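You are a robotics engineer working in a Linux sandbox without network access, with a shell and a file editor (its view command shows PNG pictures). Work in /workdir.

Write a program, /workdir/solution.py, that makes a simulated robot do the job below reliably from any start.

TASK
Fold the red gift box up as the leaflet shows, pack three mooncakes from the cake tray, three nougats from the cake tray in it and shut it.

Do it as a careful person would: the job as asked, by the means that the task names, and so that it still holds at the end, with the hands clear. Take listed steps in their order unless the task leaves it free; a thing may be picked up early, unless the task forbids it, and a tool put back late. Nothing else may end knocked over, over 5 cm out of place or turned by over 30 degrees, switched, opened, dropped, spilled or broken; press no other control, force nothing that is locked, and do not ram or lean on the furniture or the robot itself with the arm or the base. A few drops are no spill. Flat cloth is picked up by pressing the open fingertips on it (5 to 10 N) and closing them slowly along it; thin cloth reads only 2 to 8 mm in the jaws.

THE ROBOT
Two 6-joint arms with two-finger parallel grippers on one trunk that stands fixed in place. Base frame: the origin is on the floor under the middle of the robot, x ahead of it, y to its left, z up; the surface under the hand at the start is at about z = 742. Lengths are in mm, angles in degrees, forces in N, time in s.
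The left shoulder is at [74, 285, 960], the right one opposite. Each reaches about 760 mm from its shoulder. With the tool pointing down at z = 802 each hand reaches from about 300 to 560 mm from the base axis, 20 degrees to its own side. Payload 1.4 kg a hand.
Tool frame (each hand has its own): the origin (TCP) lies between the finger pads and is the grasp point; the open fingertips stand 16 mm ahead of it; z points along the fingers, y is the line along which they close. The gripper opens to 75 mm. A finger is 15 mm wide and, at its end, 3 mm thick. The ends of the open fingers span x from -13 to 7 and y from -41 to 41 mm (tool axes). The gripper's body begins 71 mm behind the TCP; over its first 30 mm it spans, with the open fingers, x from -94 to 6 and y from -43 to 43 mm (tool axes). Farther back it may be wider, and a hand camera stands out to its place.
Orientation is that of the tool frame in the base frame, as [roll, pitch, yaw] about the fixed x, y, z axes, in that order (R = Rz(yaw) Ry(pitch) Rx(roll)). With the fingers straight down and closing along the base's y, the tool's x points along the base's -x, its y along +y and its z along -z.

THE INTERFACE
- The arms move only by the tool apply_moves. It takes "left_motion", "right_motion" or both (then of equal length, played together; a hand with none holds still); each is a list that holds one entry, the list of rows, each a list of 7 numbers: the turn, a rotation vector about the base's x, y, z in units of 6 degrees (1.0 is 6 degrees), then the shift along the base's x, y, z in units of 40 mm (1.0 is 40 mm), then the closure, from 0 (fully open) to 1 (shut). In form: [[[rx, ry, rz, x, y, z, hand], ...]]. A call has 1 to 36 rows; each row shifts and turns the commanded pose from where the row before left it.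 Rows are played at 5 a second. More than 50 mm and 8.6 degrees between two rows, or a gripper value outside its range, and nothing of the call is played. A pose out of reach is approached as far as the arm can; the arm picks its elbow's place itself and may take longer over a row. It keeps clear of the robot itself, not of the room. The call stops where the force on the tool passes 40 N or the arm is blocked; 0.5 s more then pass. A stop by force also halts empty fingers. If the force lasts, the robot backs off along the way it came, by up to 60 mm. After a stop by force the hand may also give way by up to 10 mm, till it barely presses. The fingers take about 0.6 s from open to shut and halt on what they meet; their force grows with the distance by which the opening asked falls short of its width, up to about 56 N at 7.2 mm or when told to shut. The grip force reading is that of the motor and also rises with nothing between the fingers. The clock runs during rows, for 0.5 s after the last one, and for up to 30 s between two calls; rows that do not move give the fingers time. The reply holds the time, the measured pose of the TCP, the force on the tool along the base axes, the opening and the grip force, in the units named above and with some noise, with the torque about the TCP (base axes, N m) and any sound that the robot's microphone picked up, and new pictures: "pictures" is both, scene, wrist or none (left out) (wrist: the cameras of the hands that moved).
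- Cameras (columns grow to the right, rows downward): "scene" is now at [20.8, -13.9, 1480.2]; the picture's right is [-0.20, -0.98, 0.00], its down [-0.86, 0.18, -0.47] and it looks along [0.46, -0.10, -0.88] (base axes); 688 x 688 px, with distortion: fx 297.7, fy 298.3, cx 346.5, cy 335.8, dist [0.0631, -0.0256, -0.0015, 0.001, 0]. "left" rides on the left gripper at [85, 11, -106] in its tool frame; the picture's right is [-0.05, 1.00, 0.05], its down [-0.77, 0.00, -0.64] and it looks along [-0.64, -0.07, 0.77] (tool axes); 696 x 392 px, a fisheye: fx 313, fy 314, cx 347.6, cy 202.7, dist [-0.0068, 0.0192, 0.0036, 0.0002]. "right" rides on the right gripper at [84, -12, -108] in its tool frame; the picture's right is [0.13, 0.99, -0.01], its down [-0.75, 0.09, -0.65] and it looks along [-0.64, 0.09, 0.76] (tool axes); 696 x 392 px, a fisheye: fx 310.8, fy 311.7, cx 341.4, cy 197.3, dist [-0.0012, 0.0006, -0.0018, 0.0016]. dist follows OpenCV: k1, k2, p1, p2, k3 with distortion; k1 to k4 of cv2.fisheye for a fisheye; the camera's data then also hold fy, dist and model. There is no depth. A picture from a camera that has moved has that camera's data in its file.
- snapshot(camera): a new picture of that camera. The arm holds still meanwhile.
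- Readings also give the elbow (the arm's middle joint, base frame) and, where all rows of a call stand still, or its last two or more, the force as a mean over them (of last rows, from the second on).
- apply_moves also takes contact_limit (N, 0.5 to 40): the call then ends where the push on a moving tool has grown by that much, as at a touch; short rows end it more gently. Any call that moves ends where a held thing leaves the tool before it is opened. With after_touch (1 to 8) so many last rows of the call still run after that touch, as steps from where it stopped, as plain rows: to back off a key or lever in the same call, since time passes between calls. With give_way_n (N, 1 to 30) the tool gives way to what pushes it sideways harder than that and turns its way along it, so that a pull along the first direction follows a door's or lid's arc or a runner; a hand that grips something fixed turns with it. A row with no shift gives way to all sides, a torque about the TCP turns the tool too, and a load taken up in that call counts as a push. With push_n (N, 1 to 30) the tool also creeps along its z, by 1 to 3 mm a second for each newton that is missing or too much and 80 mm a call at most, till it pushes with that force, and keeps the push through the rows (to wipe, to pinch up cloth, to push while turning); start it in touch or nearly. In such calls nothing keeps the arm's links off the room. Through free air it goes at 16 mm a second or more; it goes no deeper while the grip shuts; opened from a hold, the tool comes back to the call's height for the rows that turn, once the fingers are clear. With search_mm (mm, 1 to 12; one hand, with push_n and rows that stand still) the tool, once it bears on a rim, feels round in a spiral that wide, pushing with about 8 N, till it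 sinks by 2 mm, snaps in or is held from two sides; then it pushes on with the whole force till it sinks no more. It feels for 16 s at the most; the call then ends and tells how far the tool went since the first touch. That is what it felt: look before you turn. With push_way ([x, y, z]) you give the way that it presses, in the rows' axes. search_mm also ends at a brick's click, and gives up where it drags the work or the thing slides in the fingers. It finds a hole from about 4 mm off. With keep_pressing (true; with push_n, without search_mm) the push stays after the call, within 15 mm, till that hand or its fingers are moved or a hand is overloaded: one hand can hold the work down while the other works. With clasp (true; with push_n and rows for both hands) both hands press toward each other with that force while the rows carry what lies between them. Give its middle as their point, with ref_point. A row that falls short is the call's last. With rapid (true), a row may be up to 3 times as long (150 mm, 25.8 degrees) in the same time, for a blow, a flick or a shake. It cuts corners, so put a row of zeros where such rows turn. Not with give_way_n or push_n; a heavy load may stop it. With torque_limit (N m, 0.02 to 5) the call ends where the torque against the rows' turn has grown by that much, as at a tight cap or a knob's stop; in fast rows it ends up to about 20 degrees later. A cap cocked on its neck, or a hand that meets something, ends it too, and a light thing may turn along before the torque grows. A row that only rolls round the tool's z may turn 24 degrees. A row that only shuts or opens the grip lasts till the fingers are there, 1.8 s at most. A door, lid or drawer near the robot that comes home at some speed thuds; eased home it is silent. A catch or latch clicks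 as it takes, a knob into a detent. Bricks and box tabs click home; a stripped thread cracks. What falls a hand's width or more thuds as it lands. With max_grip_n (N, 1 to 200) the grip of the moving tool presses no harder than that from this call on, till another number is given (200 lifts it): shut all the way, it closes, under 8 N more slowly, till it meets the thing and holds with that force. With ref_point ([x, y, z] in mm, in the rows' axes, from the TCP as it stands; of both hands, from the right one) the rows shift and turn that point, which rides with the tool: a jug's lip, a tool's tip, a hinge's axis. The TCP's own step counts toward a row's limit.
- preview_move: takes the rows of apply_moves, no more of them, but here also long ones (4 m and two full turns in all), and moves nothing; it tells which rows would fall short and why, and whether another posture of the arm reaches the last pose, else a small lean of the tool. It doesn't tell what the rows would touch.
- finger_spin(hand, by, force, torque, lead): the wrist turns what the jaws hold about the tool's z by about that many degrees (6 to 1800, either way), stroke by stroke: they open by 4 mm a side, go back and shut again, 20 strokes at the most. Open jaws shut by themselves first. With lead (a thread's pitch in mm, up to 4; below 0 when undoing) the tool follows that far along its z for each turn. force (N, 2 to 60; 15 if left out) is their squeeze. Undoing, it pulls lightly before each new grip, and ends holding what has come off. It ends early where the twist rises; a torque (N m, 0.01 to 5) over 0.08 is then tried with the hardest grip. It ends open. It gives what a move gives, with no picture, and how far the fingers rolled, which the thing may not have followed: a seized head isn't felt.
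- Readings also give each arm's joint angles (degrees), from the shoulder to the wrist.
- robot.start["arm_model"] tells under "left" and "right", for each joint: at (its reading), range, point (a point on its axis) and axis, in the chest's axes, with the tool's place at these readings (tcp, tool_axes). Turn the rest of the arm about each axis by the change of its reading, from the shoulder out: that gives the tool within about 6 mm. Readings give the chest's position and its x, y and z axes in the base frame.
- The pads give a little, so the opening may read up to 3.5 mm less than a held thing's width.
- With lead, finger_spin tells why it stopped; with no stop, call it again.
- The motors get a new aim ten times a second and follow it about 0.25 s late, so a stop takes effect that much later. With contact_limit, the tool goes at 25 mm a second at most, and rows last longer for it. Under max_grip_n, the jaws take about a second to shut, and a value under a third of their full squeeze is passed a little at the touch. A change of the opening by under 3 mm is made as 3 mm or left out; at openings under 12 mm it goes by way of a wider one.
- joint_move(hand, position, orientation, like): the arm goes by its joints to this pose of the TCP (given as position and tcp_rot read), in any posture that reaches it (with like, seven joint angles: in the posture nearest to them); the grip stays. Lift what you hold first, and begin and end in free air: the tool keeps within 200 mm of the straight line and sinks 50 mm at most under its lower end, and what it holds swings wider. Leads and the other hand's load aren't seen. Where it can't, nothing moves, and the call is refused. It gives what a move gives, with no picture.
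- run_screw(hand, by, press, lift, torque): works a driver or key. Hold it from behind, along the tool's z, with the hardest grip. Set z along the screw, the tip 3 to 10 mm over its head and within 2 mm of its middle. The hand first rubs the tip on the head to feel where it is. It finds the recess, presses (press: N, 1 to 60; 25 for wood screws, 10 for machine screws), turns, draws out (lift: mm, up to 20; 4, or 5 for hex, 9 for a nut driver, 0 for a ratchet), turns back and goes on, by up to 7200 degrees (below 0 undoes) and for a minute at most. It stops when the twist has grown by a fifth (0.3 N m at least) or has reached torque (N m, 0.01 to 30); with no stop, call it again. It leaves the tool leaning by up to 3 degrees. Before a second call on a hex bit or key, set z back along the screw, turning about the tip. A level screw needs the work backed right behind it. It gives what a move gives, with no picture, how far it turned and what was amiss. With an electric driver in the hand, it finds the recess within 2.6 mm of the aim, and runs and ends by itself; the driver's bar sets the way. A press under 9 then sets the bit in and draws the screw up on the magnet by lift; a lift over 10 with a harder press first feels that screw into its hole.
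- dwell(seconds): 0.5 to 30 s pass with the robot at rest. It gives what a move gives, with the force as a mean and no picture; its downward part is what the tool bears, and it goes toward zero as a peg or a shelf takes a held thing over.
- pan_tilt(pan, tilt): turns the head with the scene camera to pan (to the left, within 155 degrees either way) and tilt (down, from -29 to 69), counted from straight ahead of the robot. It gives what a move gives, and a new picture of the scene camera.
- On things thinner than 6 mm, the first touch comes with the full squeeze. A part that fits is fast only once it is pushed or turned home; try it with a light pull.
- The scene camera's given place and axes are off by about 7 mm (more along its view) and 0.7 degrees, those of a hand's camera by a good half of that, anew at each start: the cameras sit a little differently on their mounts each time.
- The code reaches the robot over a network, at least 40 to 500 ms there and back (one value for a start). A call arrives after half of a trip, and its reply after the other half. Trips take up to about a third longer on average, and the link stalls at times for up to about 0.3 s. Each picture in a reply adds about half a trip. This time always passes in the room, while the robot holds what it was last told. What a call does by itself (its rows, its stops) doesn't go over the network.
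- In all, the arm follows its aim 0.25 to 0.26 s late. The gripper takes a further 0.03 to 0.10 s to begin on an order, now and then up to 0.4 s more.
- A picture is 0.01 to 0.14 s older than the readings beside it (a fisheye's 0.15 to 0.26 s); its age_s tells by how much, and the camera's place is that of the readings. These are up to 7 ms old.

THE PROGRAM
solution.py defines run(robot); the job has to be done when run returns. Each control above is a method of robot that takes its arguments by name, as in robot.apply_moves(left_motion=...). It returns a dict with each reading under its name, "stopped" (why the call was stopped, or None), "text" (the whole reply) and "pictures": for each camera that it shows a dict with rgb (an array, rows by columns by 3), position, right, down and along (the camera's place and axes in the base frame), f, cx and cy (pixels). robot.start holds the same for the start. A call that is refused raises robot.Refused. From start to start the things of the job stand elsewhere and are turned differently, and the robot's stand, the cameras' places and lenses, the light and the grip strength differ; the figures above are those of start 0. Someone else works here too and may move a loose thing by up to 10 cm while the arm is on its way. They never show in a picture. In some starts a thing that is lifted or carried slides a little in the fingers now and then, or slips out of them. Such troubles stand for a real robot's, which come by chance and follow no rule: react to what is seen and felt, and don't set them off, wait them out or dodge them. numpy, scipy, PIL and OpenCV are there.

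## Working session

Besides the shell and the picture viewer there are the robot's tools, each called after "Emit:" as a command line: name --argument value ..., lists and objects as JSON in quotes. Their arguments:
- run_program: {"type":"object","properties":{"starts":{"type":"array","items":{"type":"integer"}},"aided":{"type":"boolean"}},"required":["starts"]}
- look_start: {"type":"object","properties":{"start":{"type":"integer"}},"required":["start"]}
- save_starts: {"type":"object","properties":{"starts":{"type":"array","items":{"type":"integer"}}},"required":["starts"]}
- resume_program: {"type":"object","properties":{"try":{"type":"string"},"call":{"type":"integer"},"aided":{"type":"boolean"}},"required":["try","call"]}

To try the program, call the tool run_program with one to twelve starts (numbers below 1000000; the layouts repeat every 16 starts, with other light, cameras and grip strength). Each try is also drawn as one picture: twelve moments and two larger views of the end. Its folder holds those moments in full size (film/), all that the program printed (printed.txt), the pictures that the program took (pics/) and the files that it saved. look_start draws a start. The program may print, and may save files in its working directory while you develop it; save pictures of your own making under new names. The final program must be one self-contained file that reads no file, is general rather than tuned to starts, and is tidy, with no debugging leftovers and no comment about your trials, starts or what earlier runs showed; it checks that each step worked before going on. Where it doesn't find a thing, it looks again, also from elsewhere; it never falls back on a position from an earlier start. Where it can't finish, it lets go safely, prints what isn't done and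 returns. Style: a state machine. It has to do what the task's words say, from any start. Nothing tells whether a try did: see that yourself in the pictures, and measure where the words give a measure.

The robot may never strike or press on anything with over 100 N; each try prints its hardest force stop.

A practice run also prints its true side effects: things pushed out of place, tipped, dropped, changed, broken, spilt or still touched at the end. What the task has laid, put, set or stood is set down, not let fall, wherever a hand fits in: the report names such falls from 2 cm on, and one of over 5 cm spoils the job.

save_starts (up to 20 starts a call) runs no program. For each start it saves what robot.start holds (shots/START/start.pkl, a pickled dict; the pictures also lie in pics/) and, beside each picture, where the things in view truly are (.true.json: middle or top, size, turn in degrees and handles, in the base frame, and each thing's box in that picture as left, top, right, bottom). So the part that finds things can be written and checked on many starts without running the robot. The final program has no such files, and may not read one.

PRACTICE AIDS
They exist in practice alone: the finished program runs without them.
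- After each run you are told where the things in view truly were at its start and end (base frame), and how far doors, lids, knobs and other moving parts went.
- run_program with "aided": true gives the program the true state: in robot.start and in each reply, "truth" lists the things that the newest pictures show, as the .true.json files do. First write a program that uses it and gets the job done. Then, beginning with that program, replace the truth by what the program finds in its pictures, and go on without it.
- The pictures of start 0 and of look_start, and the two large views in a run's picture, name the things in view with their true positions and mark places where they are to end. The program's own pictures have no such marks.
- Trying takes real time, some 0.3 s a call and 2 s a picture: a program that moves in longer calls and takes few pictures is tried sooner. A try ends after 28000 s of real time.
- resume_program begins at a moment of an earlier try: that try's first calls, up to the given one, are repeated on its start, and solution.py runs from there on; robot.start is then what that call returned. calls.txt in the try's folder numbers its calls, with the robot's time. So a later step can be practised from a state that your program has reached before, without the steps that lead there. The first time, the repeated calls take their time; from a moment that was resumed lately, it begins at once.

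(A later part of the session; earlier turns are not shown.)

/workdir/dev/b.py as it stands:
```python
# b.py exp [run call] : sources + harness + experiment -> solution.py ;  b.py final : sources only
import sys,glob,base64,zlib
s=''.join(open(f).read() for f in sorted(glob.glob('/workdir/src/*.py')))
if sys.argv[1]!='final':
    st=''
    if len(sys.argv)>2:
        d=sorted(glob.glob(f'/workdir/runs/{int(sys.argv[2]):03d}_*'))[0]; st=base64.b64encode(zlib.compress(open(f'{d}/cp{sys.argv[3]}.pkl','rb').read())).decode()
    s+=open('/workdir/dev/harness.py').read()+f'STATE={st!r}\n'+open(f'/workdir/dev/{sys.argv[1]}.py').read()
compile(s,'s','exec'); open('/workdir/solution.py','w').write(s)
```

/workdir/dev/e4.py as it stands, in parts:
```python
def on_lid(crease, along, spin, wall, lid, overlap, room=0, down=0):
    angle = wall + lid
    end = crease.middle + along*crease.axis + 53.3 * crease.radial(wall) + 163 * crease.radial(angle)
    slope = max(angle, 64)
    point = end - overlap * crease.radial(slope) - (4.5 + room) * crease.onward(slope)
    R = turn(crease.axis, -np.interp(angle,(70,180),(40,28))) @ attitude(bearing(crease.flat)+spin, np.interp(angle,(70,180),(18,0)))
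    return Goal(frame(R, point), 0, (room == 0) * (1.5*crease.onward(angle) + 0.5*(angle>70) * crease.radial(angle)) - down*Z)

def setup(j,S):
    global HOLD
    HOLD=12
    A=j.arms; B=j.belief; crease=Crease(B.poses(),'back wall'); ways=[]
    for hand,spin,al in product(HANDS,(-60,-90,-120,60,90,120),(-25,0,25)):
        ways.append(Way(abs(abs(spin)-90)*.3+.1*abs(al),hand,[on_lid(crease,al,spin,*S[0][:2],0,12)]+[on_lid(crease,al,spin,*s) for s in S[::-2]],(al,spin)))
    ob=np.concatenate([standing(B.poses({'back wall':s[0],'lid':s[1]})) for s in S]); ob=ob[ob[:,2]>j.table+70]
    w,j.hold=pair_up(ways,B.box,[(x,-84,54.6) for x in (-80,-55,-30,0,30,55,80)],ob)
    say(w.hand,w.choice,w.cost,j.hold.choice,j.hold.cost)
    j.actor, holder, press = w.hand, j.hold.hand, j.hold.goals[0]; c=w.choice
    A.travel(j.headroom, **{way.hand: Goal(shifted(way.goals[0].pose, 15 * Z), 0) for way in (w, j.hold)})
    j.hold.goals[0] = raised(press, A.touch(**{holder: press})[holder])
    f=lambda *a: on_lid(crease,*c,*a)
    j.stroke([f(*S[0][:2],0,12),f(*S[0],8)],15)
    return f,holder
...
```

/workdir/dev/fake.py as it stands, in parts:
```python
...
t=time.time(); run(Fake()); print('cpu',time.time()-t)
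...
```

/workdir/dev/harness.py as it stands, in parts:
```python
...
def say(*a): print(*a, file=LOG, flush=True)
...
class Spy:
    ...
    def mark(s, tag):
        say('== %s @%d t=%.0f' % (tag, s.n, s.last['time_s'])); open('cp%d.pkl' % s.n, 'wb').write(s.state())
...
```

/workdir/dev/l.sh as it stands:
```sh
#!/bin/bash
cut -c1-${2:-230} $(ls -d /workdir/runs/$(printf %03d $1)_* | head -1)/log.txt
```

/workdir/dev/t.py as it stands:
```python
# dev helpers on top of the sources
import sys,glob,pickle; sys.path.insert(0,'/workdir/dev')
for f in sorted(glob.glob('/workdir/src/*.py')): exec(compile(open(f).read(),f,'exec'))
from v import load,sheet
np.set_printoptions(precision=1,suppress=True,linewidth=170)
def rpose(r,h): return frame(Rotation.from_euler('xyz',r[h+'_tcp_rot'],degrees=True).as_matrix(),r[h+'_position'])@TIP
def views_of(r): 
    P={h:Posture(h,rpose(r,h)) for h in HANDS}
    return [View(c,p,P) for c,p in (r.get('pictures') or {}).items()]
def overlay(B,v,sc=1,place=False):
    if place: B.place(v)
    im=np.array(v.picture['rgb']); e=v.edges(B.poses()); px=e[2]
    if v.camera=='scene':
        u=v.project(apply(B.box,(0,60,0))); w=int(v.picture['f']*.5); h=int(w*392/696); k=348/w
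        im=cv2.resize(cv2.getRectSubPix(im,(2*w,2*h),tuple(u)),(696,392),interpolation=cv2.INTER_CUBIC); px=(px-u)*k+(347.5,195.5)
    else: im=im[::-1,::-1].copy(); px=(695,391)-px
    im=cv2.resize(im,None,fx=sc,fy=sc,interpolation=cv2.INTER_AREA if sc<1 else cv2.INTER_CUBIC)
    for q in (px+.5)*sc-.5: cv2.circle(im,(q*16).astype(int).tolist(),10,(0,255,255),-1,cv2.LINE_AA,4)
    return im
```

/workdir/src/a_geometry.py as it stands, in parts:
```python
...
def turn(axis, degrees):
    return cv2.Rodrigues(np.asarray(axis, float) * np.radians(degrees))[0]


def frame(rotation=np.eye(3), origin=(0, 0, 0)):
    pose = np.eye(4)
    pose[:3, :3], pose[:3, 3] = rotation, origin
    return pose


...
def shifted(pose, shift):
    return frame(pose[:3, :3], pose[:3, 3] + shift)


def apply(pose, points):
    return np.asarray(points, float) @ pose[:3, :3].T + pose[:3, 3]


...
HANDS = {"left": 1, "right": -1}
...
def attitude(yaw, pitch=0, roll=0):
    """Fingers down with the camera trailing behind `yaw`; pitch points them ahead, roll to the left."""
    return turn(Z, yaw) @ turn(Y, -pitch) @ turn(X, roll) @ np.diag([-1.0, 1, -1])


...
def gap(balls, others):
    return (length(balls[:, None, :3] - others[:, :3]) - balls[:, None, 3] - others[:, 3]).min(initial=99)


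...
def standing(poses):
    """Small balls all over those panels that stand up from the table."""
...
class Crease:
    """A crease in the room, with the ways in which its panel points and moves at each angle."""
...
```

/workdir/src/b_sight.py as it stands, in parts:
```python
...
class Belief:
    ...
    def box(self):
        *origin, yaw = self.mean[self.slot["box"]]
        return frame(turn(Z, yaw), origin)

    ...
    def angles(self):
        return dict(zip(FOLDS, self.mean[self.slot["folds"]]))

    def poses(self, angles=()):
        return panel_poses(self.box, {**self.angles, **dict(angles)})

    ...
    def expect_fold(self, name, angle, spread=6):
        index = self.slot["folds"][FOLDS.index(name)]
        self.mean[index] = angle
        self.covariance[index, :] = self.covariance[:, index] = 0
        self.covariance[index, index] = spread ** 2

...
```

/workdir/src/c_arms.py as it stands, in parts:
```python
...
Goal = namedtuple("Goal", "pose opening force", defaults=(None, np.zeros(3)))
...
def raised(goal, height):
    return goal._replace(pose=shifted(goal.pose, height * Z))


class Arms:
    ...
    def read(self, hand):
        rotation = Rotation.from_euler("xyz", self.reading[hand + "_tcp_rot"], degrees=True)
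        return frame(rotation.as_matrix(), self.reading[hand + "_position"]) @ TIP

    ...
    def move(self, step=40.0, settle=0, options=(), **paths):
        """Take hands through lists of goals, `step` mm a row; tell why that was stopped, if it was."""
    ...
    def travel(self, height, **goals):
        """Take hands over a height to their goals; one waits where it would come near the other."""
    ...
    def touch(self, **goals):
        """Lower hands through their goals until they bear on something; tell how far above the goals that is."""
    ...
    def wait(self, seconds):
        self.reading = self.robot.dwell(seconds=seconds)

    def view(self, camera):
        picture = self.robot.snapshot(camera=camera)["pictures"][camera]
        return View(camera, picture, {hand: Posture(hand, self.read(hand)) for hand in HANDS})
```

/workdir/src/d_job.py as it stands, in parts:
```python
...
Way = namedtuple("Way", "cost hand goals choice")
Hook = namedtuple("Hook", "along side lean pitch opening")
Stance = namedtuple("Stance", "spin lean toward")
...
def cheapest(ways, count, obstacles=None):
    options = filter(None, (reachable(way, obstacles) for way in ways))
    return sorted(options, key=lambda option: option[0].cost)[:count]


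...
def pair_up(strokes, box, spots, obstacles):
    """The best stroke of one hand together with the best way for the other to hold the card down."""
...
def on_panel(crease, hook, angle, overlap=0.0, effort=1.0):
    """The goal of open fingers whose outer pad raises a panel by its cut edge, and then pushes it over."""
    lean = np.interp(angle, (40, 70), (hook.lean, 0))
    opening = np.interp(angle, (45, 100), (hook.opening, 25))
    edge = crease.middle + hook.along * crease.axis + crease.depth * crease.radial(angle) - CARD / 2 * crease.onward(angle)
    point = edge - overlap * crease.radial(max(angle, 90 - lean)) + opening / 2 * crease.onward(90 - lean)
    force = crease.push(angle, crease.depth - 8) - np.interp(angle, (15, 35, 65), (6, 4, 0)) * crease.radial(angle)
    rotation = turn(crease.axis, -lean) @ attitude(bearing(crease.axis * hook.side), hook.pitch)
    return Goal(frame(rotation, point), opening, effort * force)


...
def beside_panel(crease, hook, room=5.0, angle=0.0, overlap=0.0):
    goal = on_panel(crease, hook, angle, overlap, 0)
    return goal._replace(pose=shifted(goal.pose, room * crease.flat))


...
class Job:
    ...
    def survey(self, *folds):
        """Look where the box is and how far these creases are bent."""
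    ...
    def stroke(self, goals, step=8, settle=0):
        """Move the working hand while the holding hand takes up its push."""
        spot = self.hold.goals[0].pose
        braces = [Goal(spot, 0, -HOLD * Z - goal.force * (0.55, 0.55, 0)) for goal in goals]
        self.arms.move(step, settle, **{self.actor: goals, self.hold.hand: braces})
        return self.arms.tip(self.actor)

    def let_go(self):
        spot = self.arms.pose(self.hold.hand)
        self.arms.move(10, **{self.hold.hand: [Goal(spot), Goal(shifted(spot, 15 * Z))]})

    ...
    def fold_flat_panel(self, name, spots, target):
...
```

View /workdir/tmp/a.png

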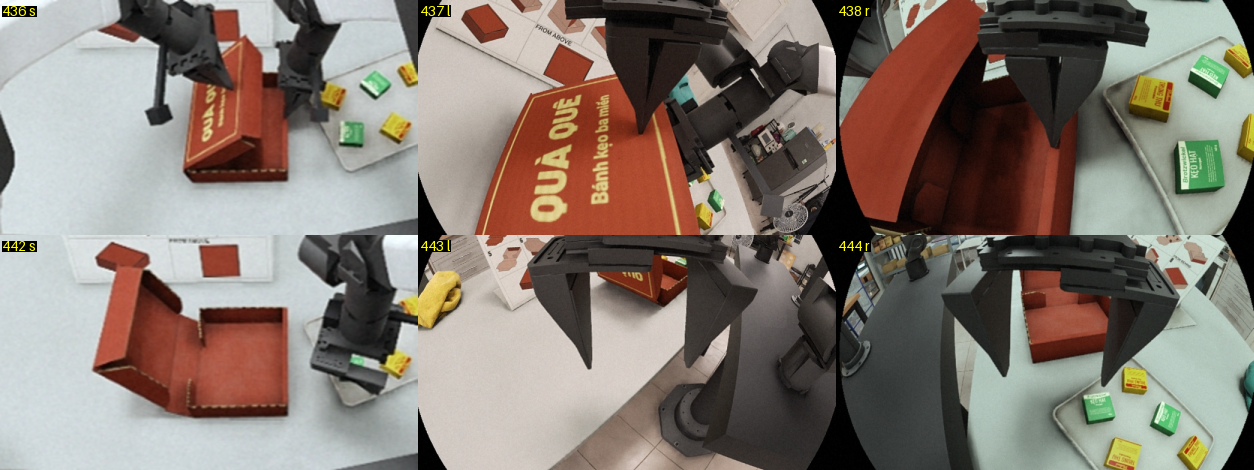

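Emit:
resume_program --try "078_start0" --call 444 --aided true

```text
start 0: the program ran to its end; ended at 955 s after 32 calls; force stops 0; side effects: gift roll is still touched; gift lid is still touched; picture: runs/079_start0/film.png
truly, at the start (base frame, mm): red gift box middle [425.0, 126.0, 744.0], turned -20.0 degrees; mooncake middle [471.0, -344.0, 756.0], turned 10.0 degrees; red gift box inside top [425.0, 128.0, 745.0], turned -20.0 degrees; mooncake middle [358.0, -272.0, 756.0], turned 133.0 degrees; mooncake middle [450.0, -170.0, 756.0], turned 145.0 degrees; nougat middle [388.0, -363.0, 756.0], turned 123.0 degrees; nougat middle [361.0, -186.0, 756.0], turned -17.0 degrees; nougat middle [459.0, -262.0, 756.0], turned 31.0 degrees; red gift box left front ear middle [265.0, 66.0, 744.0], turned to -0.0 degrees (shut 90.0, open 0.0); cake tray middle [414.0, -260.0, 749.0], turned -167.0 degrees; red gift box wall top middle [375.0, -8.0, 744.0], turned to -0.0 degrees (shut 90.0, open 0.0); red gift box inner wall middle [364.0, -35.0, 744.0], turned to -0.0 degrees (shut 90.0, open 0.0); red gift box front wall middle [385.0, 20.0, 744.0], turned to -0.0 degrees (shut 90.0, open 0.0); red gift box left side middle [305.0, 171.0, 744.0], turned to 0.0 degrees (shut 90.0, open 0.0); red gift box right front ear middle [505.0, -24.0, 744.0], turned to 0.0 degrees (shut 90.0, open 0.0); red gift box left back ear middle [344.0, 276.0, 744.0], turned to 0.0 degrees (shut 90.0, open 0.0)
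truly, at the end (base frame, mm): red gift box middle [415.0, 17.0, 744.0], turned -11.0 degrees; mooncake middle [471.0, -344.0, 756.0], turned 10.0 degrees; mooncake middle [358.0, -272.0, 756.0], turned 133.0 degrees; mooncake middle [450.0, -170.0, 756.0], turned 145.0 degrees; nougat middle [388.0, -363.0, 756.0], turned 123.0 degrees; nougat middle [361.0, -186.0, 756.0], turned -17.0 degrees; nougat middle [459.0, -262.0, 756.0], turned 31.0 degrees; red gift box lid flap middle [402.0, -53.0, 792.0], turned to 102.5 degrees (shut 90.0, open 0.0); red gift box wall top middle [399.0, -64.0, 797.0], turned to 83.0 degrees (shut 90.0, open 0.0); red gift box lid middle [416.0, 24.0, 806.0], turned to 86.0 degrees (shut 90.0, open 0.0); red gift box inner wall middle [400.0, -61.0, 771.0], turned to 96.1 degrees (shut 90.0, open 0.0); red gift box front wall middle [399.0, -68.0, 770.0], turned to 90.2 degrees (shut 90.0, open 0.0); red gift box left lid wing middle [323.0, 36.0, 786.0], turned to 100.5 degrees (shut 90.0, open 0.0); red gift box left side middle [315.0, 36.0, 770.0], turned to 89.5 degrees (shut 90.0, open 0.0); red gift box right side middle [514.0, -2.0, 770.0], turned to 89.8 degrees (shut 90.0, open 0.0); red gift box back wall middle [431.0, 103.0, 770.0], turned to 87.8 degrees (shut 90.0, open 0.0)
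truly, parts that move: red gift box left front ear turns from 90 (shut) to 0 (open) degrees: -0 at the start, -0 to 89.8 on the way, 89.8 at the end; red gift box wall top turns from 90 (shut) to 0 (open) degrees: -0 at the start, -0 to 83.1 on the way, 83 at the end; red gift box inner wall turns from 90 (shut) to 0 (open) degrees: -0 at the start, -0 to 96.1 on the way, 96.1 at the end; red gift box front wall turns from 90 (shut) to 0 (open) degrees: -0 at the start, -0 to 90.5 on the way, 90.2 at the end; red gift box left side turns from 90 (shut) to 0 (open) degrees: 0 at the start, 0 to 89.5 on the way, 89.5 at the end; red gift box right front ear turns from 90 (shut) to 0 (open) degrees: 0 at the start, 0 to 0 on the way, 0 at the end; red gift box left back ear turns from 90 (shut) to 0 (open) degrees: 0 at the start, 0 to 90.1 on the way, 89.9 at the end; red gift box left lid wing turns from 90 (shut) to 0 (open) degrees: 100.6 at the start, 100.5 to 100.6 on the way, 100.5 at the end
```

```bash
cd /workdir && dev/l.sh 79 260; python dev/p.py 79 471-476 -s .6
```

```text
left (0, -90) 0.0 ((-80, -84, 54.6), Stance(spin=-95, lean=24, toward=0)) 17.931581656189863
#445 l[0.8 207.1 193.2] F(-0 -0 2) w0 r[-81.2 -86.0 71.2] F(-0 0 2) w0 rlw=100
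#446 r[-80.8 -85.4 58.7] F(-1 -1 2) w0
#447 r[-80.7 -86.2 56.7] F(-2 -1 9) w0
#448 l[-1.6 184.6 141.5] F(1 0 2) w0 r[-83.2 -89.2 54.1] F(-0 1 17) w0
#449 l[-2.6 173.1 145.1] F(-1 1 -1) w0 r[-83.7 -88.4 53.9] F(-2 -2 16) w0
#450 l[-1.2 99.1 169.4] F(6 0 1) w0 r[-84.1 -87.6 53.7] F(-3 -3 21) w0 lid=32
#451 l[-1.9 49.9 167.9] F(-3 1 -1) w0 r[-84.4 -87.3 53.8] F(-1 -4 19) w0 lid=38
#452 l[-0.9 9.8 156.3] F(-6 2 -1) w0 r[-84.3 -87.4 54.0] F(0 -2 17) w0 lid=40
#453 l[-0.3 -10.7 140.8] F(-0 1 1) w0 r[-83.9 -87.8 54.1] F(1 0 16) w0 lid=49
#454 l[0.1 -26.9 124.6] F(-5 3 -0) w0 r[-83.5 -88.0 54.0] F(-0 -0 16) w0 rgb=(414, 17, 744, -11, 0) lid=59
#455 l[0.8 -41.3 103.7] F(-3 4 0) w0 r[-83.6 -88.0 53.8] F(-0 -1 19) w0 lid=70
#456 rs=89
#457 bw=90 lbe=90
== 70 @457 t=934
#458 l[1.2 -50.6 81.3] F(-6 4 1) w0 r[-83.6 -88.1 53.7] F(-1 -2 18) w0 rgb=(415, 17, 744, -11, 0) lid=80 llw=100
#459 l[2.1 -55.7 67.9] F(-4 3 1) w0 r[-83.4 -88.3 53.7] F(-0 -1 18) w0 lf=102 lid=86
#460 l[1.5 -57.7 58.3] F(0 3 3) w0 r[-83.3 -88.5 53.7] F(-3 -2 21) w0 lid=90
#461 l[2.0 -56.9 54.7] F(6 -3 1) w0 r[-83.3 -88.5 53.7] F(-2 -2 22) w0 lid=91 rs=90
#463 l[2.6 -55.7 52.2] F(4 -2 2) w0 r[-83.9 -88.2 54.0] F(-2 -0 18) w0 lid=92 ls=90
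#465 l[3.5 -53.8 51.3] F(4 -3 5) w0 r[-83.8 -88.1 54.0] F(-1 -2 18) w0
#467 l[3.3 -53.3 50.1] F(-3 1 8) w0 r[-83.8 -88.1 53.8] F(-1 -2 18) w0 lf=103
#470 lfe=90
== pressed @471 t=948
#472 l[0.1 -58.0 75.7] F(-0 -1 -1) w0 r[-83.1 -88.8 53.5] F(-1 -0 19) w0 lf=102 lid=86
#475 bw=88
== end @476 t=954
```

View /workdir/tmp/a.png

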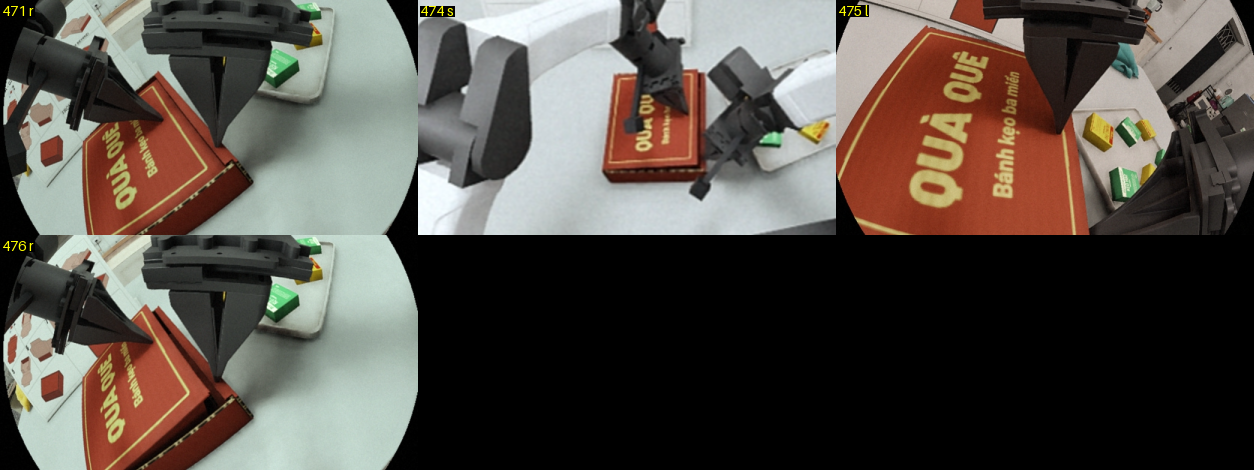

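```bash
cd /workdir; for r in 72 73 74; do dev/l.sh $r 200 | grep -v '^#' | cut -c1-170; dev/l.sh $r 400 | grep -o 'rgb=([^)]*)' | tr '\n' ' ' | cut -c1-600; echo; done
```

```text
   fit s1.00 l0.99 r1.00 [380.1  58.7 743.2 -10.4] fw=89 wt=89(83) iw=90(96) ls=89 lfe=90 lbe=83 rs=89 rfe=90 rbe=96
   slide [('left', ((75, 230), Stance(spin=0, lean=0, toward=0))), ('right', ((-75, -65), Stance(spin=0, lean=0, toward=0)))]
   fit s1.00 l0.99 r0.95 [394.3  28.4 743.2  -0.5] wt=89(83) iw=90(96)
== slid @308 t=594
   plan left [57, -1, 6, 0, 72] 26 hold (-75, 152) (45, 24, 0) 8
<run_path>.Trouble: the fingertip slipped off the card's edge
run:1035 main:1052 fold_flat_panel:920 take_flat:910 prise:899
== end @319 t=619
rgb=(397, 40, 744, 0, 0) rgb=(398, 38, 744, 1, 0) rgb=(399, 39, 744, 1, 0) rgb=(414, 49, 744, 7, 0) 

   plan left [-5, -1, 6, 0, 72] 20 hold (-75, 230) (-95, 24, 0) 13
   scan right lid wing 104.0
   fit s1.00 l0.99 r0.97 [394.3  27.9 743.3  -0.3] fw=89 wt=89(83) iw=90(96) ls=89 lfe=90 lbe=83 rs=89 rfe=90 rbe=96 rlw=100
== right lid wing @330 t=649
   plan left [17, 1, 6, -10, 72] 16 hold (0, 152) (-45, 24, 0) 13
<run_path>.Trouble: the fingertip slipped off the card's edge
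run:1038 main:1049 fold_flat_panel:923 take_flat:913 prise:902
== end @340 t=672
rgb=(398, 37, 744, 1, 0) rgb=(390, 31, 744, -3, 0) rgb=(367, 18, 744, -13, 0) 

   fit s0.99 l0.99 r1.00 [361.1   9.1 743.3 -14.1] fw=89 wt=89(83) iw=90(96) ls=89 lfe=90 lbe=83 llw=17 rs=89 rfe=90 rbe=96 rlw=99
   slide [('left', ((75, 230), Stance(spin=0, lean=0, toward=0))), ('right', ((-75, -65), Stance(spin=0, lean=0, toward=0)))]
   fit s1.00 l0.99 r0.95 [415.4  22.5 743.3  -9.5] wt=89(83) iw=90(96)
   plan left [17, 1, 6, -10, 72] 16 hold (0, 152) (-45, 24, 0) 39
   scan left lid wing 100.0
   fit s0.99 l1.00 r0.93 [411.7  19.6 743.3 -11.4] wt=89(83) iw=90(96) llw=100
== wings @369 t=771
   plan left [0, 1, 6, 0, 72] 6 hold (0, 152) (95, 24, 0) 19
   scan lid flap 108.0
   fit s0.99 l0.99 r0.98 [411.   16.5 743.3 -11.1] wt=89(83) iw=90(96) lf=103
== end @392 t=823
rgb=(365, 18, 744, -13, 0) rgb=(373, 19, 744, -16, 0) rgb=(384, 16, 744, -18, 0) rgb=(419, 31, 744, -9, 0) rgb=(419, 33, 744, -9, 0) rgb=(415, 30, 744, -10, 0) rgb=(415, 28, 744, -10, 0) rgb=(414, 27, 744, -10, 0) 
```

```bash
cd /workdir && python - <<'E'
s=open('src/d_job.py').read()
s=s.replace("opening = np.interp(angle, (45, 100), (hook.opening, 25))","opening = np.interp(angle, (45, 100), (hook.opening, hook.narrowed))")
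s=s.replace('Hook = namedtuple("Hook", "along side lean pitch opening")','Hook = namedtuple("Hook", "along side lean pitch opening narrowed", defaults=(25,))')
open('src/d_job.py','w').write(s)
s=open('dev/e4.py').read()
s=s[:s.index('def setup')]+'''
def team(j,ways,S):
    global HOLD
    HOLD=12
    A=j.arms; B=j.belief
    ob=np.concatenate([standing(B.poses({'back wall':s[0],'lid':s[1]})) for s in S]); ob=ob[ob[:,2]>j.table+70]
    w,j.hold=pair_up(ways,B.box,[(x,-81,54.6) for x in (-55,-30,0,30,55)],ob)
    say(w.hand,w.choice,w.cost,j.hold.choice,j.hold.cost)
    j.actor, holder, press = w.hand, j.hold.hand, j.hold.goals[0]
    if len(S[0])==3 and S[-1][1]>80:
        press=Goal(frame(B.box[:3,:3]@turn(X,30)@attitude(0),apply(B.box,(0,-80,54.6))),0); j.hold.goals[0]=press
    A.travel(j.headroom, **{way.hand: raised(Goal(*way.goals[0][:2]),15) for way in (w, j.hold)})
    j.hold.goals[0] = raised(press, A.touch(**{holder: press})[holder])
    return w
def main(j):
    A=j.arms; B=j.belief
    j.fold_flat_panel('lid flap',[(x,y) for x in (-25,0,25) for y in (152,190,230)],142)
    SPY.mark('flap')
    lift(j); shut(j)
def lift(j):
    A=j.arms; B=j.belief
    S=[(0,0,0),(0,10,0),(0,20,0),(5,27,0),(15,30,2),(30,32,8),(48,32,15),(66,32,22),(80,32,22),(90,34,18)]
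    def lc(wall):
        c=Crease(B.poses({'back wall':0}),'lid'); c.middle=Crease(B.poses({'back wall':wall}),'lid').middle; return c
    ways=[]
    for hand,al,side,pitch in product(HANDS,(-30,0,30),(1,-1),(0,12)):
        h=Hook(al,side,6,pitch,72,72)
        ways.append(Way(.1*abs(al)+.8*pitch,hand,[beside_panel(lc(0),h,12)]+[on_panel(lc(w),h,w+l,o) for w,l,o in S[::3]],h))
    h=team(j,ways,S).choice
    z=A.touch(**{j.actor:beside_panel(lc(0),h,12)})[j.actor]
    for w,l,o in S: j.stroke([raised(on_panel(lc(w),h,w+l,o),z)],12)
    A.wait(6); A.view('scene'); A.view('left'); A.view('right')
    j.stroke([on_panel(lc(w),h,w+l,o,0) for w,l,o in [(80,28,18),(65,22,18),(50,16,18),(40,12,15),(40,12,-30)]],20)
    B.expect_fold('back wall',43); B.expect_fold('lid',15)
    j.let_go()
    j.survey('back wall')
    SPY.mark('raised')
def shut(j):
    A=j.arms; B=j.belief
    w0,l0=B.angles['back wall'],B.angles['lid']
    S=[(w0,l0,45),(65,30,45),(80,33,42),(90,38,38),(90,50,33),(90,60,29),(90,68,26),(90,74,24),(90,80,22),(90,86,20),(90,90,18)]
    crease=Crease(B.poses(),'back wall'); ways=[]
    for hand,spin,al in product(HANDS,(-60,-90,-120,60,90,120),(-25,0,25)):
        ways.append(Way(abs(abs(spin)-90)*.3+.1*abs(al),hand,[on_lid(crease,al,spin,*S[0][:2],0,12)]+[on_lid(crease,al,spin,*s) for s in S[::-2]],(al,spin)))
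    c=team(j,ways,S).choice; holder=j.hold.hand
    f=lambda *a: on_lid(crease,*c,*a)
    j.stroke([f(*S[0][:2],0,12),f(*S[0],8)],15)
    for s in S[:5]: j.stroke([f(*s)],15)
    p=j.hold.goals[0].pose; y=B.box[:3,1]
    A.move(8,1,**{holder:[Goal(shifted(p,4*Z)),Goal(shifted(p,4*Z+9*y)),Goal(shifted(p,-2*Z+9*y),0,1*y)]})
    for s in S[5:9]: A.move(12,**{j.actor:[f(*s)]})
    A.view('scene'); A.view(holder); SPY.mark('80')
    A.move(15,**{holder:[Goal(shifted(p,8*Z+2*y)),Goal(shifted(p,30*Z-50*y))]})
    for s in S[9:]: A.move(12,**{j.actor:[f(*s)]})
    for d in (2,4,7,10):
        A.move(**{j.actor:[f(*s,0,d)]}); A.wait(1)
    A.view('scene'); A.view('left'); A.view('right')
    SPY.mark('pressed')
    A.move(10,**{j.actor:[f(*s,1),f(*s,20)]}); A.wait(3)
    A.view('scene'); A.view('left'); A.view('right')
'''
open('dev/e4.py','w').write(s)
E
python dev/b.py e4 74 369 && python dev/fake.py
```

```text
cpu 1.764641523361206
   plan left [0, 1, 6, 0, 72, 25] 6 hold (0, 152) (95, 24, 0) 19
   scan lid flap 82.36
== flap @387 t=0
left Hook(along=0, side=1, lean=6, pitch=12, opening=72, narrowed=72) 13.972539689090127 ((0, -81, 54.6), Stance(spin=-45, lean=30, toward=80)) 9.9
   scan back wall 43.0
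== raised @412 t=0
Trouble: the hands have no room to work together
run:1041 main:1075 shut:1101 team:1063 pair_up:750
== end @412 t=0
```

```bash
cd /workdir && python - <<'E'
s=open('dev/e4.py').read()
s=s.replace("""    if len(S[0])==3 and S[-1][1]>80:
        press=Goal(frame(B.box[:3,:3]@turn(X,30)@attitude(0),apply(B.box,(0,-80,54.6))),0); j.hold.goals[0]=press
""","")
s=s.replace("""    global HOLD
    HOLD=12
""","""    global HOLD,presses
    HOLD=12
    def presses(hand,boxes,spots,load):
        return [Way(.5*p+.05*abs(sp[0])+abs(l-32),hand,[Goal(boxes[0]@frame(turn(X,l)@attitude(s,p),sp),0,-load*Z)],(sp,l,s,p)) for sp in spots for l in (25,32,40) for s in (0,180) for p in (0,12,24)]
""")
open('dev/e4.py','w').write(s)
E
python dev/b.py e4 74 369 && python dev/fake.py
```

```text
cpu 1.3434031009674072
   plan left [0, 1, 6, 0, 72, 25] 6 hold (0, 152) (95, 24, 0) 19
   scan lid flap 82.36
== flap @387 t=0
left Hook(along=0, side=1, lean=6, pitch=12, opening=72, narrowed=72) 13.972539689090127 ((0, -81, 54.6), 40, 0, 0) 8.0
   scan back wall 43.0
== raised @412 t=0
Trouble: the hands have no room to work together
run:1041 main:1075 shut:1101 team:1065 pair_up:750
== end @412 t=0
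```

```bash
cd /workdir && python - <<'E'
s=open('dev/e4.py').read()
s=s.replace("    w,j.hold=pair_up","    for h in HANDS: say(h,len(cheapest([w for w in ways if w.hand==h],99)),len(cheapest(presses(h,[B.box],[(x,-81,54.6) for x in (-80,-55,-30,0,30,55,80)],12),999,ob)))\n    w,j.hold=pair_up").replace("for x in (-55,-30,0,30,55)]","for x in (-80,-55,-30,0,30,55,80)]")
open('dev/e4.py','w').write(s)
E
python dev/b.py e4 74 369 && python dev/fake.py
```

```text
cpu 1.6474440097808838
   plan left [0, 1, 6, 0, 72, 25] 6 hold (0, 152) (95, 24, 0) 19
   scan lid flap 82.36
== flap @387 t=0
left 3 6
right 0 55
left Hook(along=0, side=1, lean=6, pitch=12, opening=72, narrowed=72) 13.972539689090127 ((0, -81, 54.6), 40, 0, 0) 8.0
   scan back wall 43.0
== raised @412 t=0
left 9 0
right 0 0
Trouble: the hands have no room to work together
run:1041 main:1076 shut:1102 team:1066 pair_up:750
== end @412 t=0
```

```bash
cd /workdir && sed -i 's/c=team(j,ways,S).choice; holder/c=team(j,ways,S[:6]).choice; holder/' dev/e4.py && python dev/b.py e4 74 369 && python dev/fake.py
```

```text
cpu 1.9651854038238525
   plan left [0, 1, 6, 0, 72, 25] 6 hold (0, 152) (95, 24, 0) 19
   scan lid flap 82.36
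== flap @387 t=0
left 3 6
right 0 55
left Hook(along=0, side=1, lean=6, pitch=12, opening=72, narrowed=72) 13.972539689090127 ((0, -81, 54.6), 40, 0, 0) 8.0
   scan back wall 43.0
== raised @412 t=0
left 9 2
right 0 37
left (-25, -90) 2.5 ((80, -81, 54.6), 40, 0, 0) 13.216364066755588
== 80 @428 t=0
== pressed @442 t=0
== end @447 t=0
```

Emit:
resume_program --try "074_start0" --call 369 --aided true

```text
start 0: the program ran to its end; ended at 918 s after 87 calls; force stops 0; side effects: gift tray was pushed out of place; gift lid is still touched; picture: runs/080_start0/film.png
truly, at the start (base frame, mm): red gift box middle [425.0, 126.0, 744.0], turned -20.0 degrees; mooncake middle [471.0, -344.0, 756.0], turned 10.0 degrees; red gift box inside top [425.0, 128.0, 745.0], turned -20.0 degrees; mooncake middle [358.0, -272.0, 756.0], turned 133.0 degrees; mooncake middle [450.0, -170.0, 756.0], turned 145.0 degrees; nougat middle [388.0, -363.0, 756.0], turned 123.0 degrees; nougat middle [361.0, -186.0, 756.0], turned -17.0 degrees; nougat middle [459.0, -262.0, 756.0], turned 31.0 degrees; red gift box left front ear middle [265.0, 66.0, 744.0], turned to -0.0 degrees (shut 90.0, open 0.0); cake tray middle [414.0, -260.0, 749.0], turned -167.0 degrees; red gift box wall top middle [375.0, -8.0, 744.0], turned to -0.0 degrees (shut 90.0, open 0.0); red gift box inner wall middle [364.0, -35.0, 744.0], turned to -0.0 degrees (shut 90.0, open 0.0); red gift box front wall middle [385.0, 20.0, 744.0], turned to -0.0 degrees (shut 90.0, open 0.0); red gift box left side middle [305.0, 171.0, 744.0], turned to 0.0 degrees (shut 90.0, open 0.0); red gift box right front ear middle [505.0, -24.0, 744.0], turned to 0.0 degrees (shut 90.0, open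 0.0); red gift box left back ear middle [344.0, 276.0, 744.0], turned to 0.0 degrees (shut 90.0, open 0.0)
truly, at the end (base frame, mm): red gift box middle [408.0, -107.0, 794.0], turned 6.0 degrees; mooncake middle [455.0, -405.0, 756.0], turned 4.0 degrees; red gift box inside top [408.0, -106.0, 796.0], turned 6.0 degrees; mooncake middle [351.0, -321.0, 756.0], turned 126.0 degrees; mooncake middle [455.0, -230.0, 756.0], turned 139.0 degrees; nougat middle [370.0, -414.0, 756.0], turned 116.0 degrees; nougat middle [365.0, -238.0, 756.0], turned -23.0 degrees; nougat middle [453.0, -322.0, 756.0], turned 25.0 degrees; red gift box right side middle [511.0, -112.0, 816.0], turned to 88.7 degrees (shut 90.0, open 0.0); red gift box back wall middle [401.0, -37.0, 870.0], turned to 55.9 degrees (shut 90.0, open 0.0); red gift box right back ear middle [475.0, -50.0, 862.0], turned to 95.5 degrees (shut 90.0, open 0.0); red gift box left back ear middle [330.0, -60.0, 864.0], turned to 86.9 degrees (shut 90.0, open 0.0); red gift box inner wall middle [416.0, -188.0, 771.0], turned to 96.8 degrees (shut 90.0, open 0.0); red gift box wall top middle [418.0, -205.0, 790.0], turned to 82.4 degrees (shut 90.0, open 0.0); red gift box front wall middle [417.0, -193.0, 766.0], turned to 89.5 degrees (shut 90.0, open 0.0); red gift box right lid wing middle [499.0, -81.0, 966.0], turned to 99.8 degrees (shut 90.0, open 0.0)
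truly, parts that move: red gift box left front ear turns from 90 (shut) to 0 (open) degrees: -0 at the start, -0 to 89.6 on the way, 89.6 at the end; red gift box wall top turns from 90 (shut) to 0 (open) degrees: -0 at the start, -0 to 83.1 on the way, 82.4 at the end; red gift box inner wall turns from 90 (shut) to 0 (open) degrees: -0 at the start, -0 to 96.8 on the way, 96.8 at the end; red gift box front wall turns from 90 (shut) to 0 (open) degrees: -0 at the start, -0 to 90.5 on the way, 89.5 at the end; red gift box left side turns from 90 (shut) to 0 (open) degrees: 0 at the start, 0 to 89 on the way, 88.9 at the end; red gift box right front ear turns from 90 (shut) to 0 (open) degrees: 0 at the start, 0 to 0 on the way, 0 at the end; red gift box left back ear turns from 90 (shut) to 0 (open) degrees: 0 at the start, 0 to 89 on the way, 86.9 at the end; red gift box back wall turns from 90 (shut) to 0 (open) degrees: -0 at the start, -1.6 to 81.4 on the way, 55.9 at the end
```

```bash
cd /workdir && dev/l.sh 80 200 | sed -n '14,62p'
```

```text
#382 l[-1.5 320.9 23.7] F(-7 -2 1) w72 r[-7.0 143.9 -7.5] F(2 2 20) w0 lf=18
#383 l[-0.8 320.4 3.5] F(-6 -1 2) w72 r[-7.0 144.0 -7.4] F(2 5 20) w0
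#384 l[-0.1 257.5 22.2] F(-1 3 3) w24 r[-7.9 145.5 -7.0] F(0 -1 21) w0 lf=146
#386 l[-0.7 291.8 57.8] F(0 0 -0) w44 r[-7.9 144.3 -7.6] F(0 1 21) w0 lf=86
#387 r[-5.9 141.9 5.8] F(-4 -5 0) w0 rgb=(413, 27, 744, -10, 0)
#388 l[-220.3 376.1 169.6] F(2 1 1) w73 r[-93.4 -243.8 168.0] F(2 1 0) w75
#390 iw=96
   scan lid flap 92.0
   fit s0.99 l1.00 r0.95 [410.2  16.7 743.3 -11.1] fw=89 wt=89(83) iw=90(96) lf=86 ls=88 lfe=90 lbe=84 llw=100 rs=89 rfe=90 rbe=96 rlw=100
== flap @391 t=822
left 2 6
right 0 54
left Hook(along=-30, side=1, lean=6, pitch=12, opening=72, narrowed=72) 12.600000000000001 ((-30, -81, 54.6), 40, 0, 0) 9.5
#392 l[-31.2 278.5 19.6] F(0 -1 1) w73 r[-31.7 -83.2 70.7] F(0 -1 2) w0
#393 r[-30.0 -81.5 57.9] F(-1 -2 1) w0
#394 r[-29.0 -82.7 56.3] F(-3 -2 4) w0
#395 r[-29.6 -81.4 55.8] F(-1 -2 7) w0
#396 l[-30.6 278.5 5.6] F(-0 -1 2) w73
#397 l[-30.9 279.0 3.4] F(-3 -0 5) w73
#398 l[-31.0 279.8 3.3] F(-3 -2 7) w73
#399 l[-31.0 263.6 4.7] F(4 8 2) w73 r[-30.2 -82.1 53.7] F(-0 -3 16) w0
#400 l[-31.4 262.0 30.0] F(1 6 -2) w73 r[-30.3 -82.1 53.8] F(-0 -3 16) w0 lid=4
#401 l[-30.8 256.4 57.9] F(2 6 0) w73 r[-30.3 -82.1 53.8] F(-0 -3 15) w0 lid=10
#402 l[-30.2 243.1 94.0] F(4 4 -0) w73 r[-29.9 -82.9 53.7] F(2 -0 14) w0 lid=15
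#403 l[-30.7 218.5 128.6] F(-0 4 -1) w73 r[-29.8 -83.0 53.2] F(-1 -1 16) w0 lid=30
#404 l[-30.7 173.6 163.1] F(-1 1 -2) w73 r[-30.0 -84.3 53.6] F(2 -0 15) w0 rgb=(413, 27, 745, -10, 1) lid=49
#405 l[-29.8 109.8 186.5] F(-3 2 -1) w73 r[-29.9 -84.4 53.6] F(1 1 15) w0 rgb=(413, 27, 744, -10, 0)
#406 l[-29.7 48.4 190.9] F(-4 2 -2) w73 r[-30.3 -83.8 53.5] F(-0 0 18) w0
#407 l[-29.1 3.1 184.9] F(-6 5 -2) w73 r[-30.3 -83.8 53.5] F(-2 -1 19) w0
#408 l[-30.4 -36.7 176.5] F(-6 6 -2) w73 r[-30.5 -83.4 53.3] F(-1 -2 16) w0
#411 lfe=90
#413 l[-29.7 197.7 192.8] F(-2 0 -3) w73 r[-30.4 -84.4 53.4] F(2 -1 15) w0
#414 r[-29.8 -83.3 68.1] F(2 0 -1) w0 rgb=(414, 27, 744, -10, 0)
#415 l[-218.0 379.1 168.0] F(0 1 2) w73 r[-96.9 -241.2 169.6] F(-2 -1 0) w75
#417 lid=16
   scan back wall 0.0
   fit s0.98 l0.99 r0.89 [409.9  17.1 743.3 -11. ] wt=89(83) iw=90(96) lid=15
== raised @418 t=868
left 9 3
right 0 37
left (-25, -90) 2.5 ((80, -81, 54.6), 40, 0, 0) 12.41080981015341
#419 l[-26.9 312.8 57.7] F(-0 -0 2) w0 r[80.1 -80.1 72.1] F(-1 0 2) w0
#420 r[79.8 -81.2 57.3] F(1 -1 2) w0
#421 r[80.1 -81.1 55.2] F(4 0 4) w0
#422 r[79.7 -80.3 54.5] F(-0 -1 4) w0
#423 r[79.5 -79.9 54.1] F(-4 -2 4) w0
#424 r[80.2 -79.8 53.0] F(-2 -0 6) w0
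#425 l[-25.2 290.5 2.1] F(1 4 6) w0 r[81.2 -82.9 50.1] F(-1 1 15) w0
#426 l[-26.3 278.5 5.2] F(3 3 -2) w0 r[80.5 -82.2 49.9] F(2 1 16) w0 rgb=(413, 27, 744, -10, 0)
```

```bash
cd /workdir && dev/l.sh 80 170 | sed -n '63,74p'
```

```text
#427 l[-26.8 100.6 168.3] F(3 1 -2) w0 r[78.4 -103.7 26.9] F(-3 -0 2) w0 rgb=(411, -25, 777, -2, 22) lid=43
#428 l[-28.0 51.1 170.3] F(1 1 1) w0 r[78.6 -103.9 26.8] F(-3 -0 3) w0 rgb=(405, -38, 791, 4, 34) lid=45 bw=6 llw=100
#429 l[-26.6 10.3 155.9] F(-6 1 -1) w0 r[78.6 -103.9 26.7] F(-2 0 2) w0 rgb=(405, -53, 808, 8, 48) bw=4 lid=38
#430 l[-25.6 -12.4 142.4] F(-4 3 -0) w0 r[78.6 -104.1 26.7] F(-2 -1 1) w0 rgb=(405, -60, 816, 10, 57) lid=34
#431 r[79.7 -70.0 52.5] F(-3 -2 2) w0 rgb=(413, -53, 818, 13, 61) lid=33
#432 l[-18.8 -27.9 130.5] F(-4 6 6) w0 rgb=(414, -54, 819, 13, 61) bw=23
#433 l[-20.2 -37.7 116.2] F(-4 11 13) w0 rgb=(412, -55, 814, 15, 55) bw=53 lbe=87
#434 l[-28.6 -34.0 100.2] F(1 12 15) w0 rgb=(410, -57, 810, 15, 50) bw=65 lbe=88
#435 l[-36.1 -32.7 79.8] F(-4 14 10) w0 rgb=(409, -67, 799, 16, 39) bw=81 lbe=89 iw=97 wt=82
== 80 @437 t=896
#438 r[79.7 -130.9 80.6] F(1 1 -2) w0 rgb=(413, -78, 800, 13, 40) bw=74 lbe=88
#439 l[-24.3 -49.0 66.0] F(-6 8 3) w0 rgb=(414, -90, 792, 12, 34) bw=80 lbe=89 lid=20
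```

```bash
cd /workdir && python dev/p.py 80 409-411 416-418 -s .5
```

```text
(no output)
```

View /workdir/tmp/a.png

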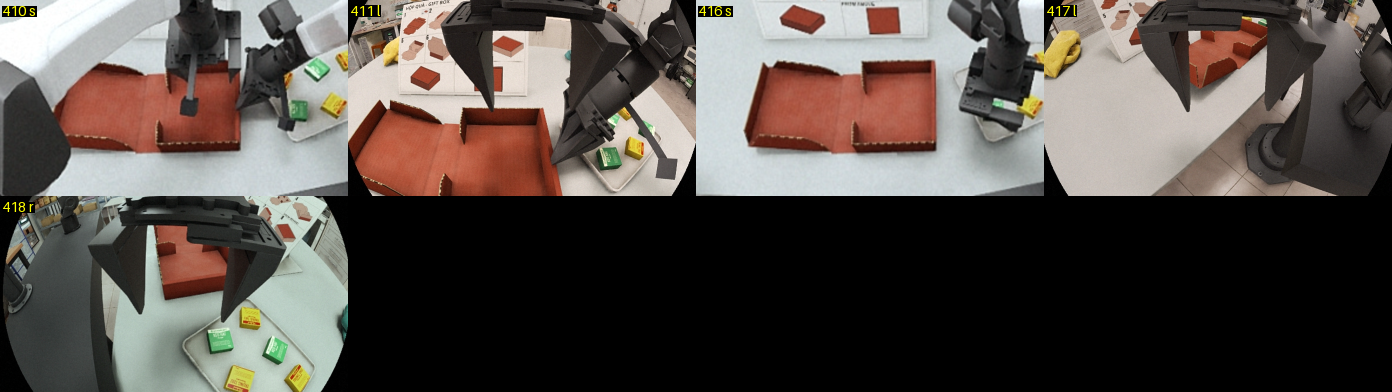

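```bash
cd /workdir
python - <<'E'
s=open('dev/e4.py').read()
s=s[:s.index('def team')]+'''
def at_front(box,x,spin,pitch,roll,y,z,w): return Goal(box@frame(turn(X,roll)@attitude(spin,pitch),(x,y,z)),w)
def main(j):
    A=j.arms; B=j.belief
    w0,l0=B.angles['back wall'],B.angles['lid']
    S=[(w0,l0,33),(20,25,42),(40,38,42),(58,42,40),(75,42,36),(90,42,30),(90,52,28),(90,60,26),(90,68,24),(90,74,23),(90,80,22),(90,86,20),(90,90,18)]
    crease=Crease(B.poses(),'back wall'); ways=[]; holds=[]
    for spin,al in product((-60,-90,-120,60,90,120),(-25,0,25)):
        ways.append(Way(abs(abs(spin)-90)*.3+.1*abs(al),'left',[on_lid(crease,al,spin,*S[0][:2],0,12)]+[on_lid(crease,al,spin,*s) for s in S[::-2]],(al,spin)))
    for x,spin,p in product((-40,0,40),(0,180),(0,12,24)):
        g=lambda *a:at_front(B.box,x,spin,p,*a)
        holds.append(Way(.1*abs(x)+.5*p,'right',[g(0,-83,40,40),g(0,-83,40,0),g(15,-83,43,26),g(35,-81.5,45.5,17),g(35,-110,86,17)],(x,spin,p)))
    c,w,h=min(((w.cost+h.cost+max(45-gap(a,b),0),w,h) for w,a in cheapest(ways,99) for h,b in cheapest(holds,99)),key=lambda t:t[0])
    say(c,w.choice,h.choice)
    f=lambda *a: on_lid(crease,*w.choice,*a)
    A.travel(j.headroom,left=raised(w.goals[0],15),right=raised(h.goals[0],25))
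    A.move(10,right=h.goals[:1]); A.move(10,5,dict(max_grip_n=15),right=h.goals[1:2])
    A.move(15,left=[w.goals[0],f(*S[0],8)])
    for s in S[:6]: A.move(15,left=[f(*s)])
    A.wait(4); A.view('scene'); A.view('right'); SPY.mark('42')
    A.move(10,3,dict(max_grip_n=200),right=[h.goals[1]._replace(opening=26)])
    A.move(10,2,right=h.goals[2:4])
    for s in S[6:11]: A.move(12,left=[f(*s)])
    A.view('scene'); A.view('right'); SPY.mark('80')
    A.move(15,right=h.goals[4:])
    for s in S[11:]: A.move(12,left=[f(*s)])
    for d in (2,5,10):
        A.move(left=[f(*s,0,d)]); A.wait(1)
    A.view('scene'); A.view('left'); A.view('right')
    SPY.mark('pressed')
    A.move(10,left=[f(*s,1),f(*s,20)]); A.wait(3)
    A.view('scene'); A.view('left'); A.view('right')
'''
open('dev/e4.py','w').write(s)
E
python dev/b.py e4 80 418 && python dev/fake.py
```

```text
cpu 0.5222327709197998
50.87080662897419 (-25, -60) (40, 0, 0)
== 42 @431 t=0
== 80 @440 t=0
== pressed @452 t=0
== end @457 t=0
```

Emit:
resume_program --try "080_start0" --call 418 --aided true

```text
start 0: the program ran to its end; ended at 924 s after 39 calls; force stops 0; side effects: gift front is still touched; gift roll is still touched; picture: runs/081_start0/film.png
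truly, at the start (base frame, mm): red gift box middle [425.0, 126.0, 744.0], turned -20.0 degrees; mooncake middle [471.0, -344.0, 756.0], turned 10.0 degrees; red gift box inside top [425.0, 128.0, 745.0], turned -20.0 degrees; mooncake middle [358.0, -272.0, 756.0], turned 133.0 degrees; mooncake middle [450.0, -170.0, 756.0], turned 145.0 degrees; nougat middle [388.0, -363.0, 756.0], turned 123.0 degrees; nougat middle [361.0, -186.0, 756.0], turned -17.0 degrees; nougat middle [459.0, -262.0, 756.0], turned 31.0 degrees; red gift box left front ear middle [265.0, 66.0, 744.0], turned to -0.0 degrees (shut 90.0, open 0.0); cake tray middle [414.0, -260.0, 749.0], turned -167.0 degrees; red gift box wall top middle [375.0, -8.0, 744.0], turned to -0.0 degrees (shut 90.0, open 0.0); red gift box inner wall middle [364.0, -35.0, 744.0], turned to -0.0 degrees (shut 90.0, open 0.0); red gift box front wall middle [385.0, 20.0, 744.0], turned to -0.0 degrees (shut 90.0, open 0.0); red gift box left side middle [305.0, 171.0, 744.0], turned to 0.0 degrees (shut 90.0, open 0.0); red gift box right front ear middle [505.0, -24.0, 744.0], turned to 0.0 degrees (shut 90.0, open 0.0); red gift box left back ear middle [344.0, 276.0, 744.0], turned to 0.0 degrees (shut 90.0, open 0.0)
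truly, at the end (base frame, mm): red gift box middle [413.0, -7.0, 764.0], turned -11.0 degrees; mooncake middle [471.0, -344.0, 756.0], turned 10.0 degrees; red gift box inside top [413.0, -5.0, 766.0], turned -11.0 degrees; mooncake middle [358.0, -272.0, 756.0], turned 133.0 degrees; mooncake middle [450.0, -170.0, 756.0], turned 145.0 degrees; nougat middle [388.0, -363.0, 756.0], turned 123.0 degrees; nougat middle [361.0, -186.0, 756.0], turned -17.0 degrees; nougat middle [459.0, -262.0, 756.0], turned 31.0 degrees; red gift box wall top middle [396.0, -78.0, 831.0], turned to 81.4 degrees (shut 90.0, open 0.0); red gift box front wall middle [396.0, -86.0, 805.0], turned to 89.5 degrees (shut 90.0, open 0.0); red gift box inner wall middle [397.0, -79.0, 805.0], turned to 97.7 degrees (shut 90.0, open 0.0); red gift box left front ear middle [325.0, -69.0, 802.0], turned to 89.6 degrees (shut 90.0, open 0.0); red gift box left side middle [313.0, 18.0, 787.0], turned to 88.9 degrees (shut 90.0, open 0.0); red gift box right side middle [513.0, -22.0, 794.0], turned to 88.9 degrees (shut 90.0, open 0.0); red gift box left back ear middle [358.0, 95.0, 774.0], turned to 85.3 degrees (shut 90.0, open 0.0); red gift box right back ear middle [500.0, 61.0, 780.0], turned to 96.2 degrees (shut 90.0, open 0.0)
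truly, parts that move: red gift box left front ear turns from 90 (shut) to 0 (open) degrees: -0 at the start, -0 to 89.6 on the way, 89.6 at the end; red gift box wall top turns from 90 (shut) to 0 (open) degrees: -0 at the start, -0 to 83.1 on the way, 81.4 at the end; red gift box inner wall turns from 90 (shut) to 0 (open) degrees: -0 at the start, -0 to 97.7 on the way, 97.7 at the end; red gift box front wall turns from 90 (shut) to 0 (open) degrees: -0 at the start, -0 to 90.5 on the way, 89.5 at the end; red gift box left side turns from 90 (shut) to 0 (open) degrees: 0 at the start, 0 to 88.9 on the way, 88.9 at the end; red gift box right front ear turns from 90 (shut) to 0 (open) degrees: 0 at the start, 0 to 0 on the way, 0 at the end; red gift box left back ear turns from 90 (shut) to 0 (open) degrees: 0 at the start, 0 to 85.7 on the way, 85.3 at the end; red gift box left lid wing turns from 90 (shut) to 0 (open) degrees: 100.7 at the start, 100.6 to 106.1 on the way, 106.1 at the end
```

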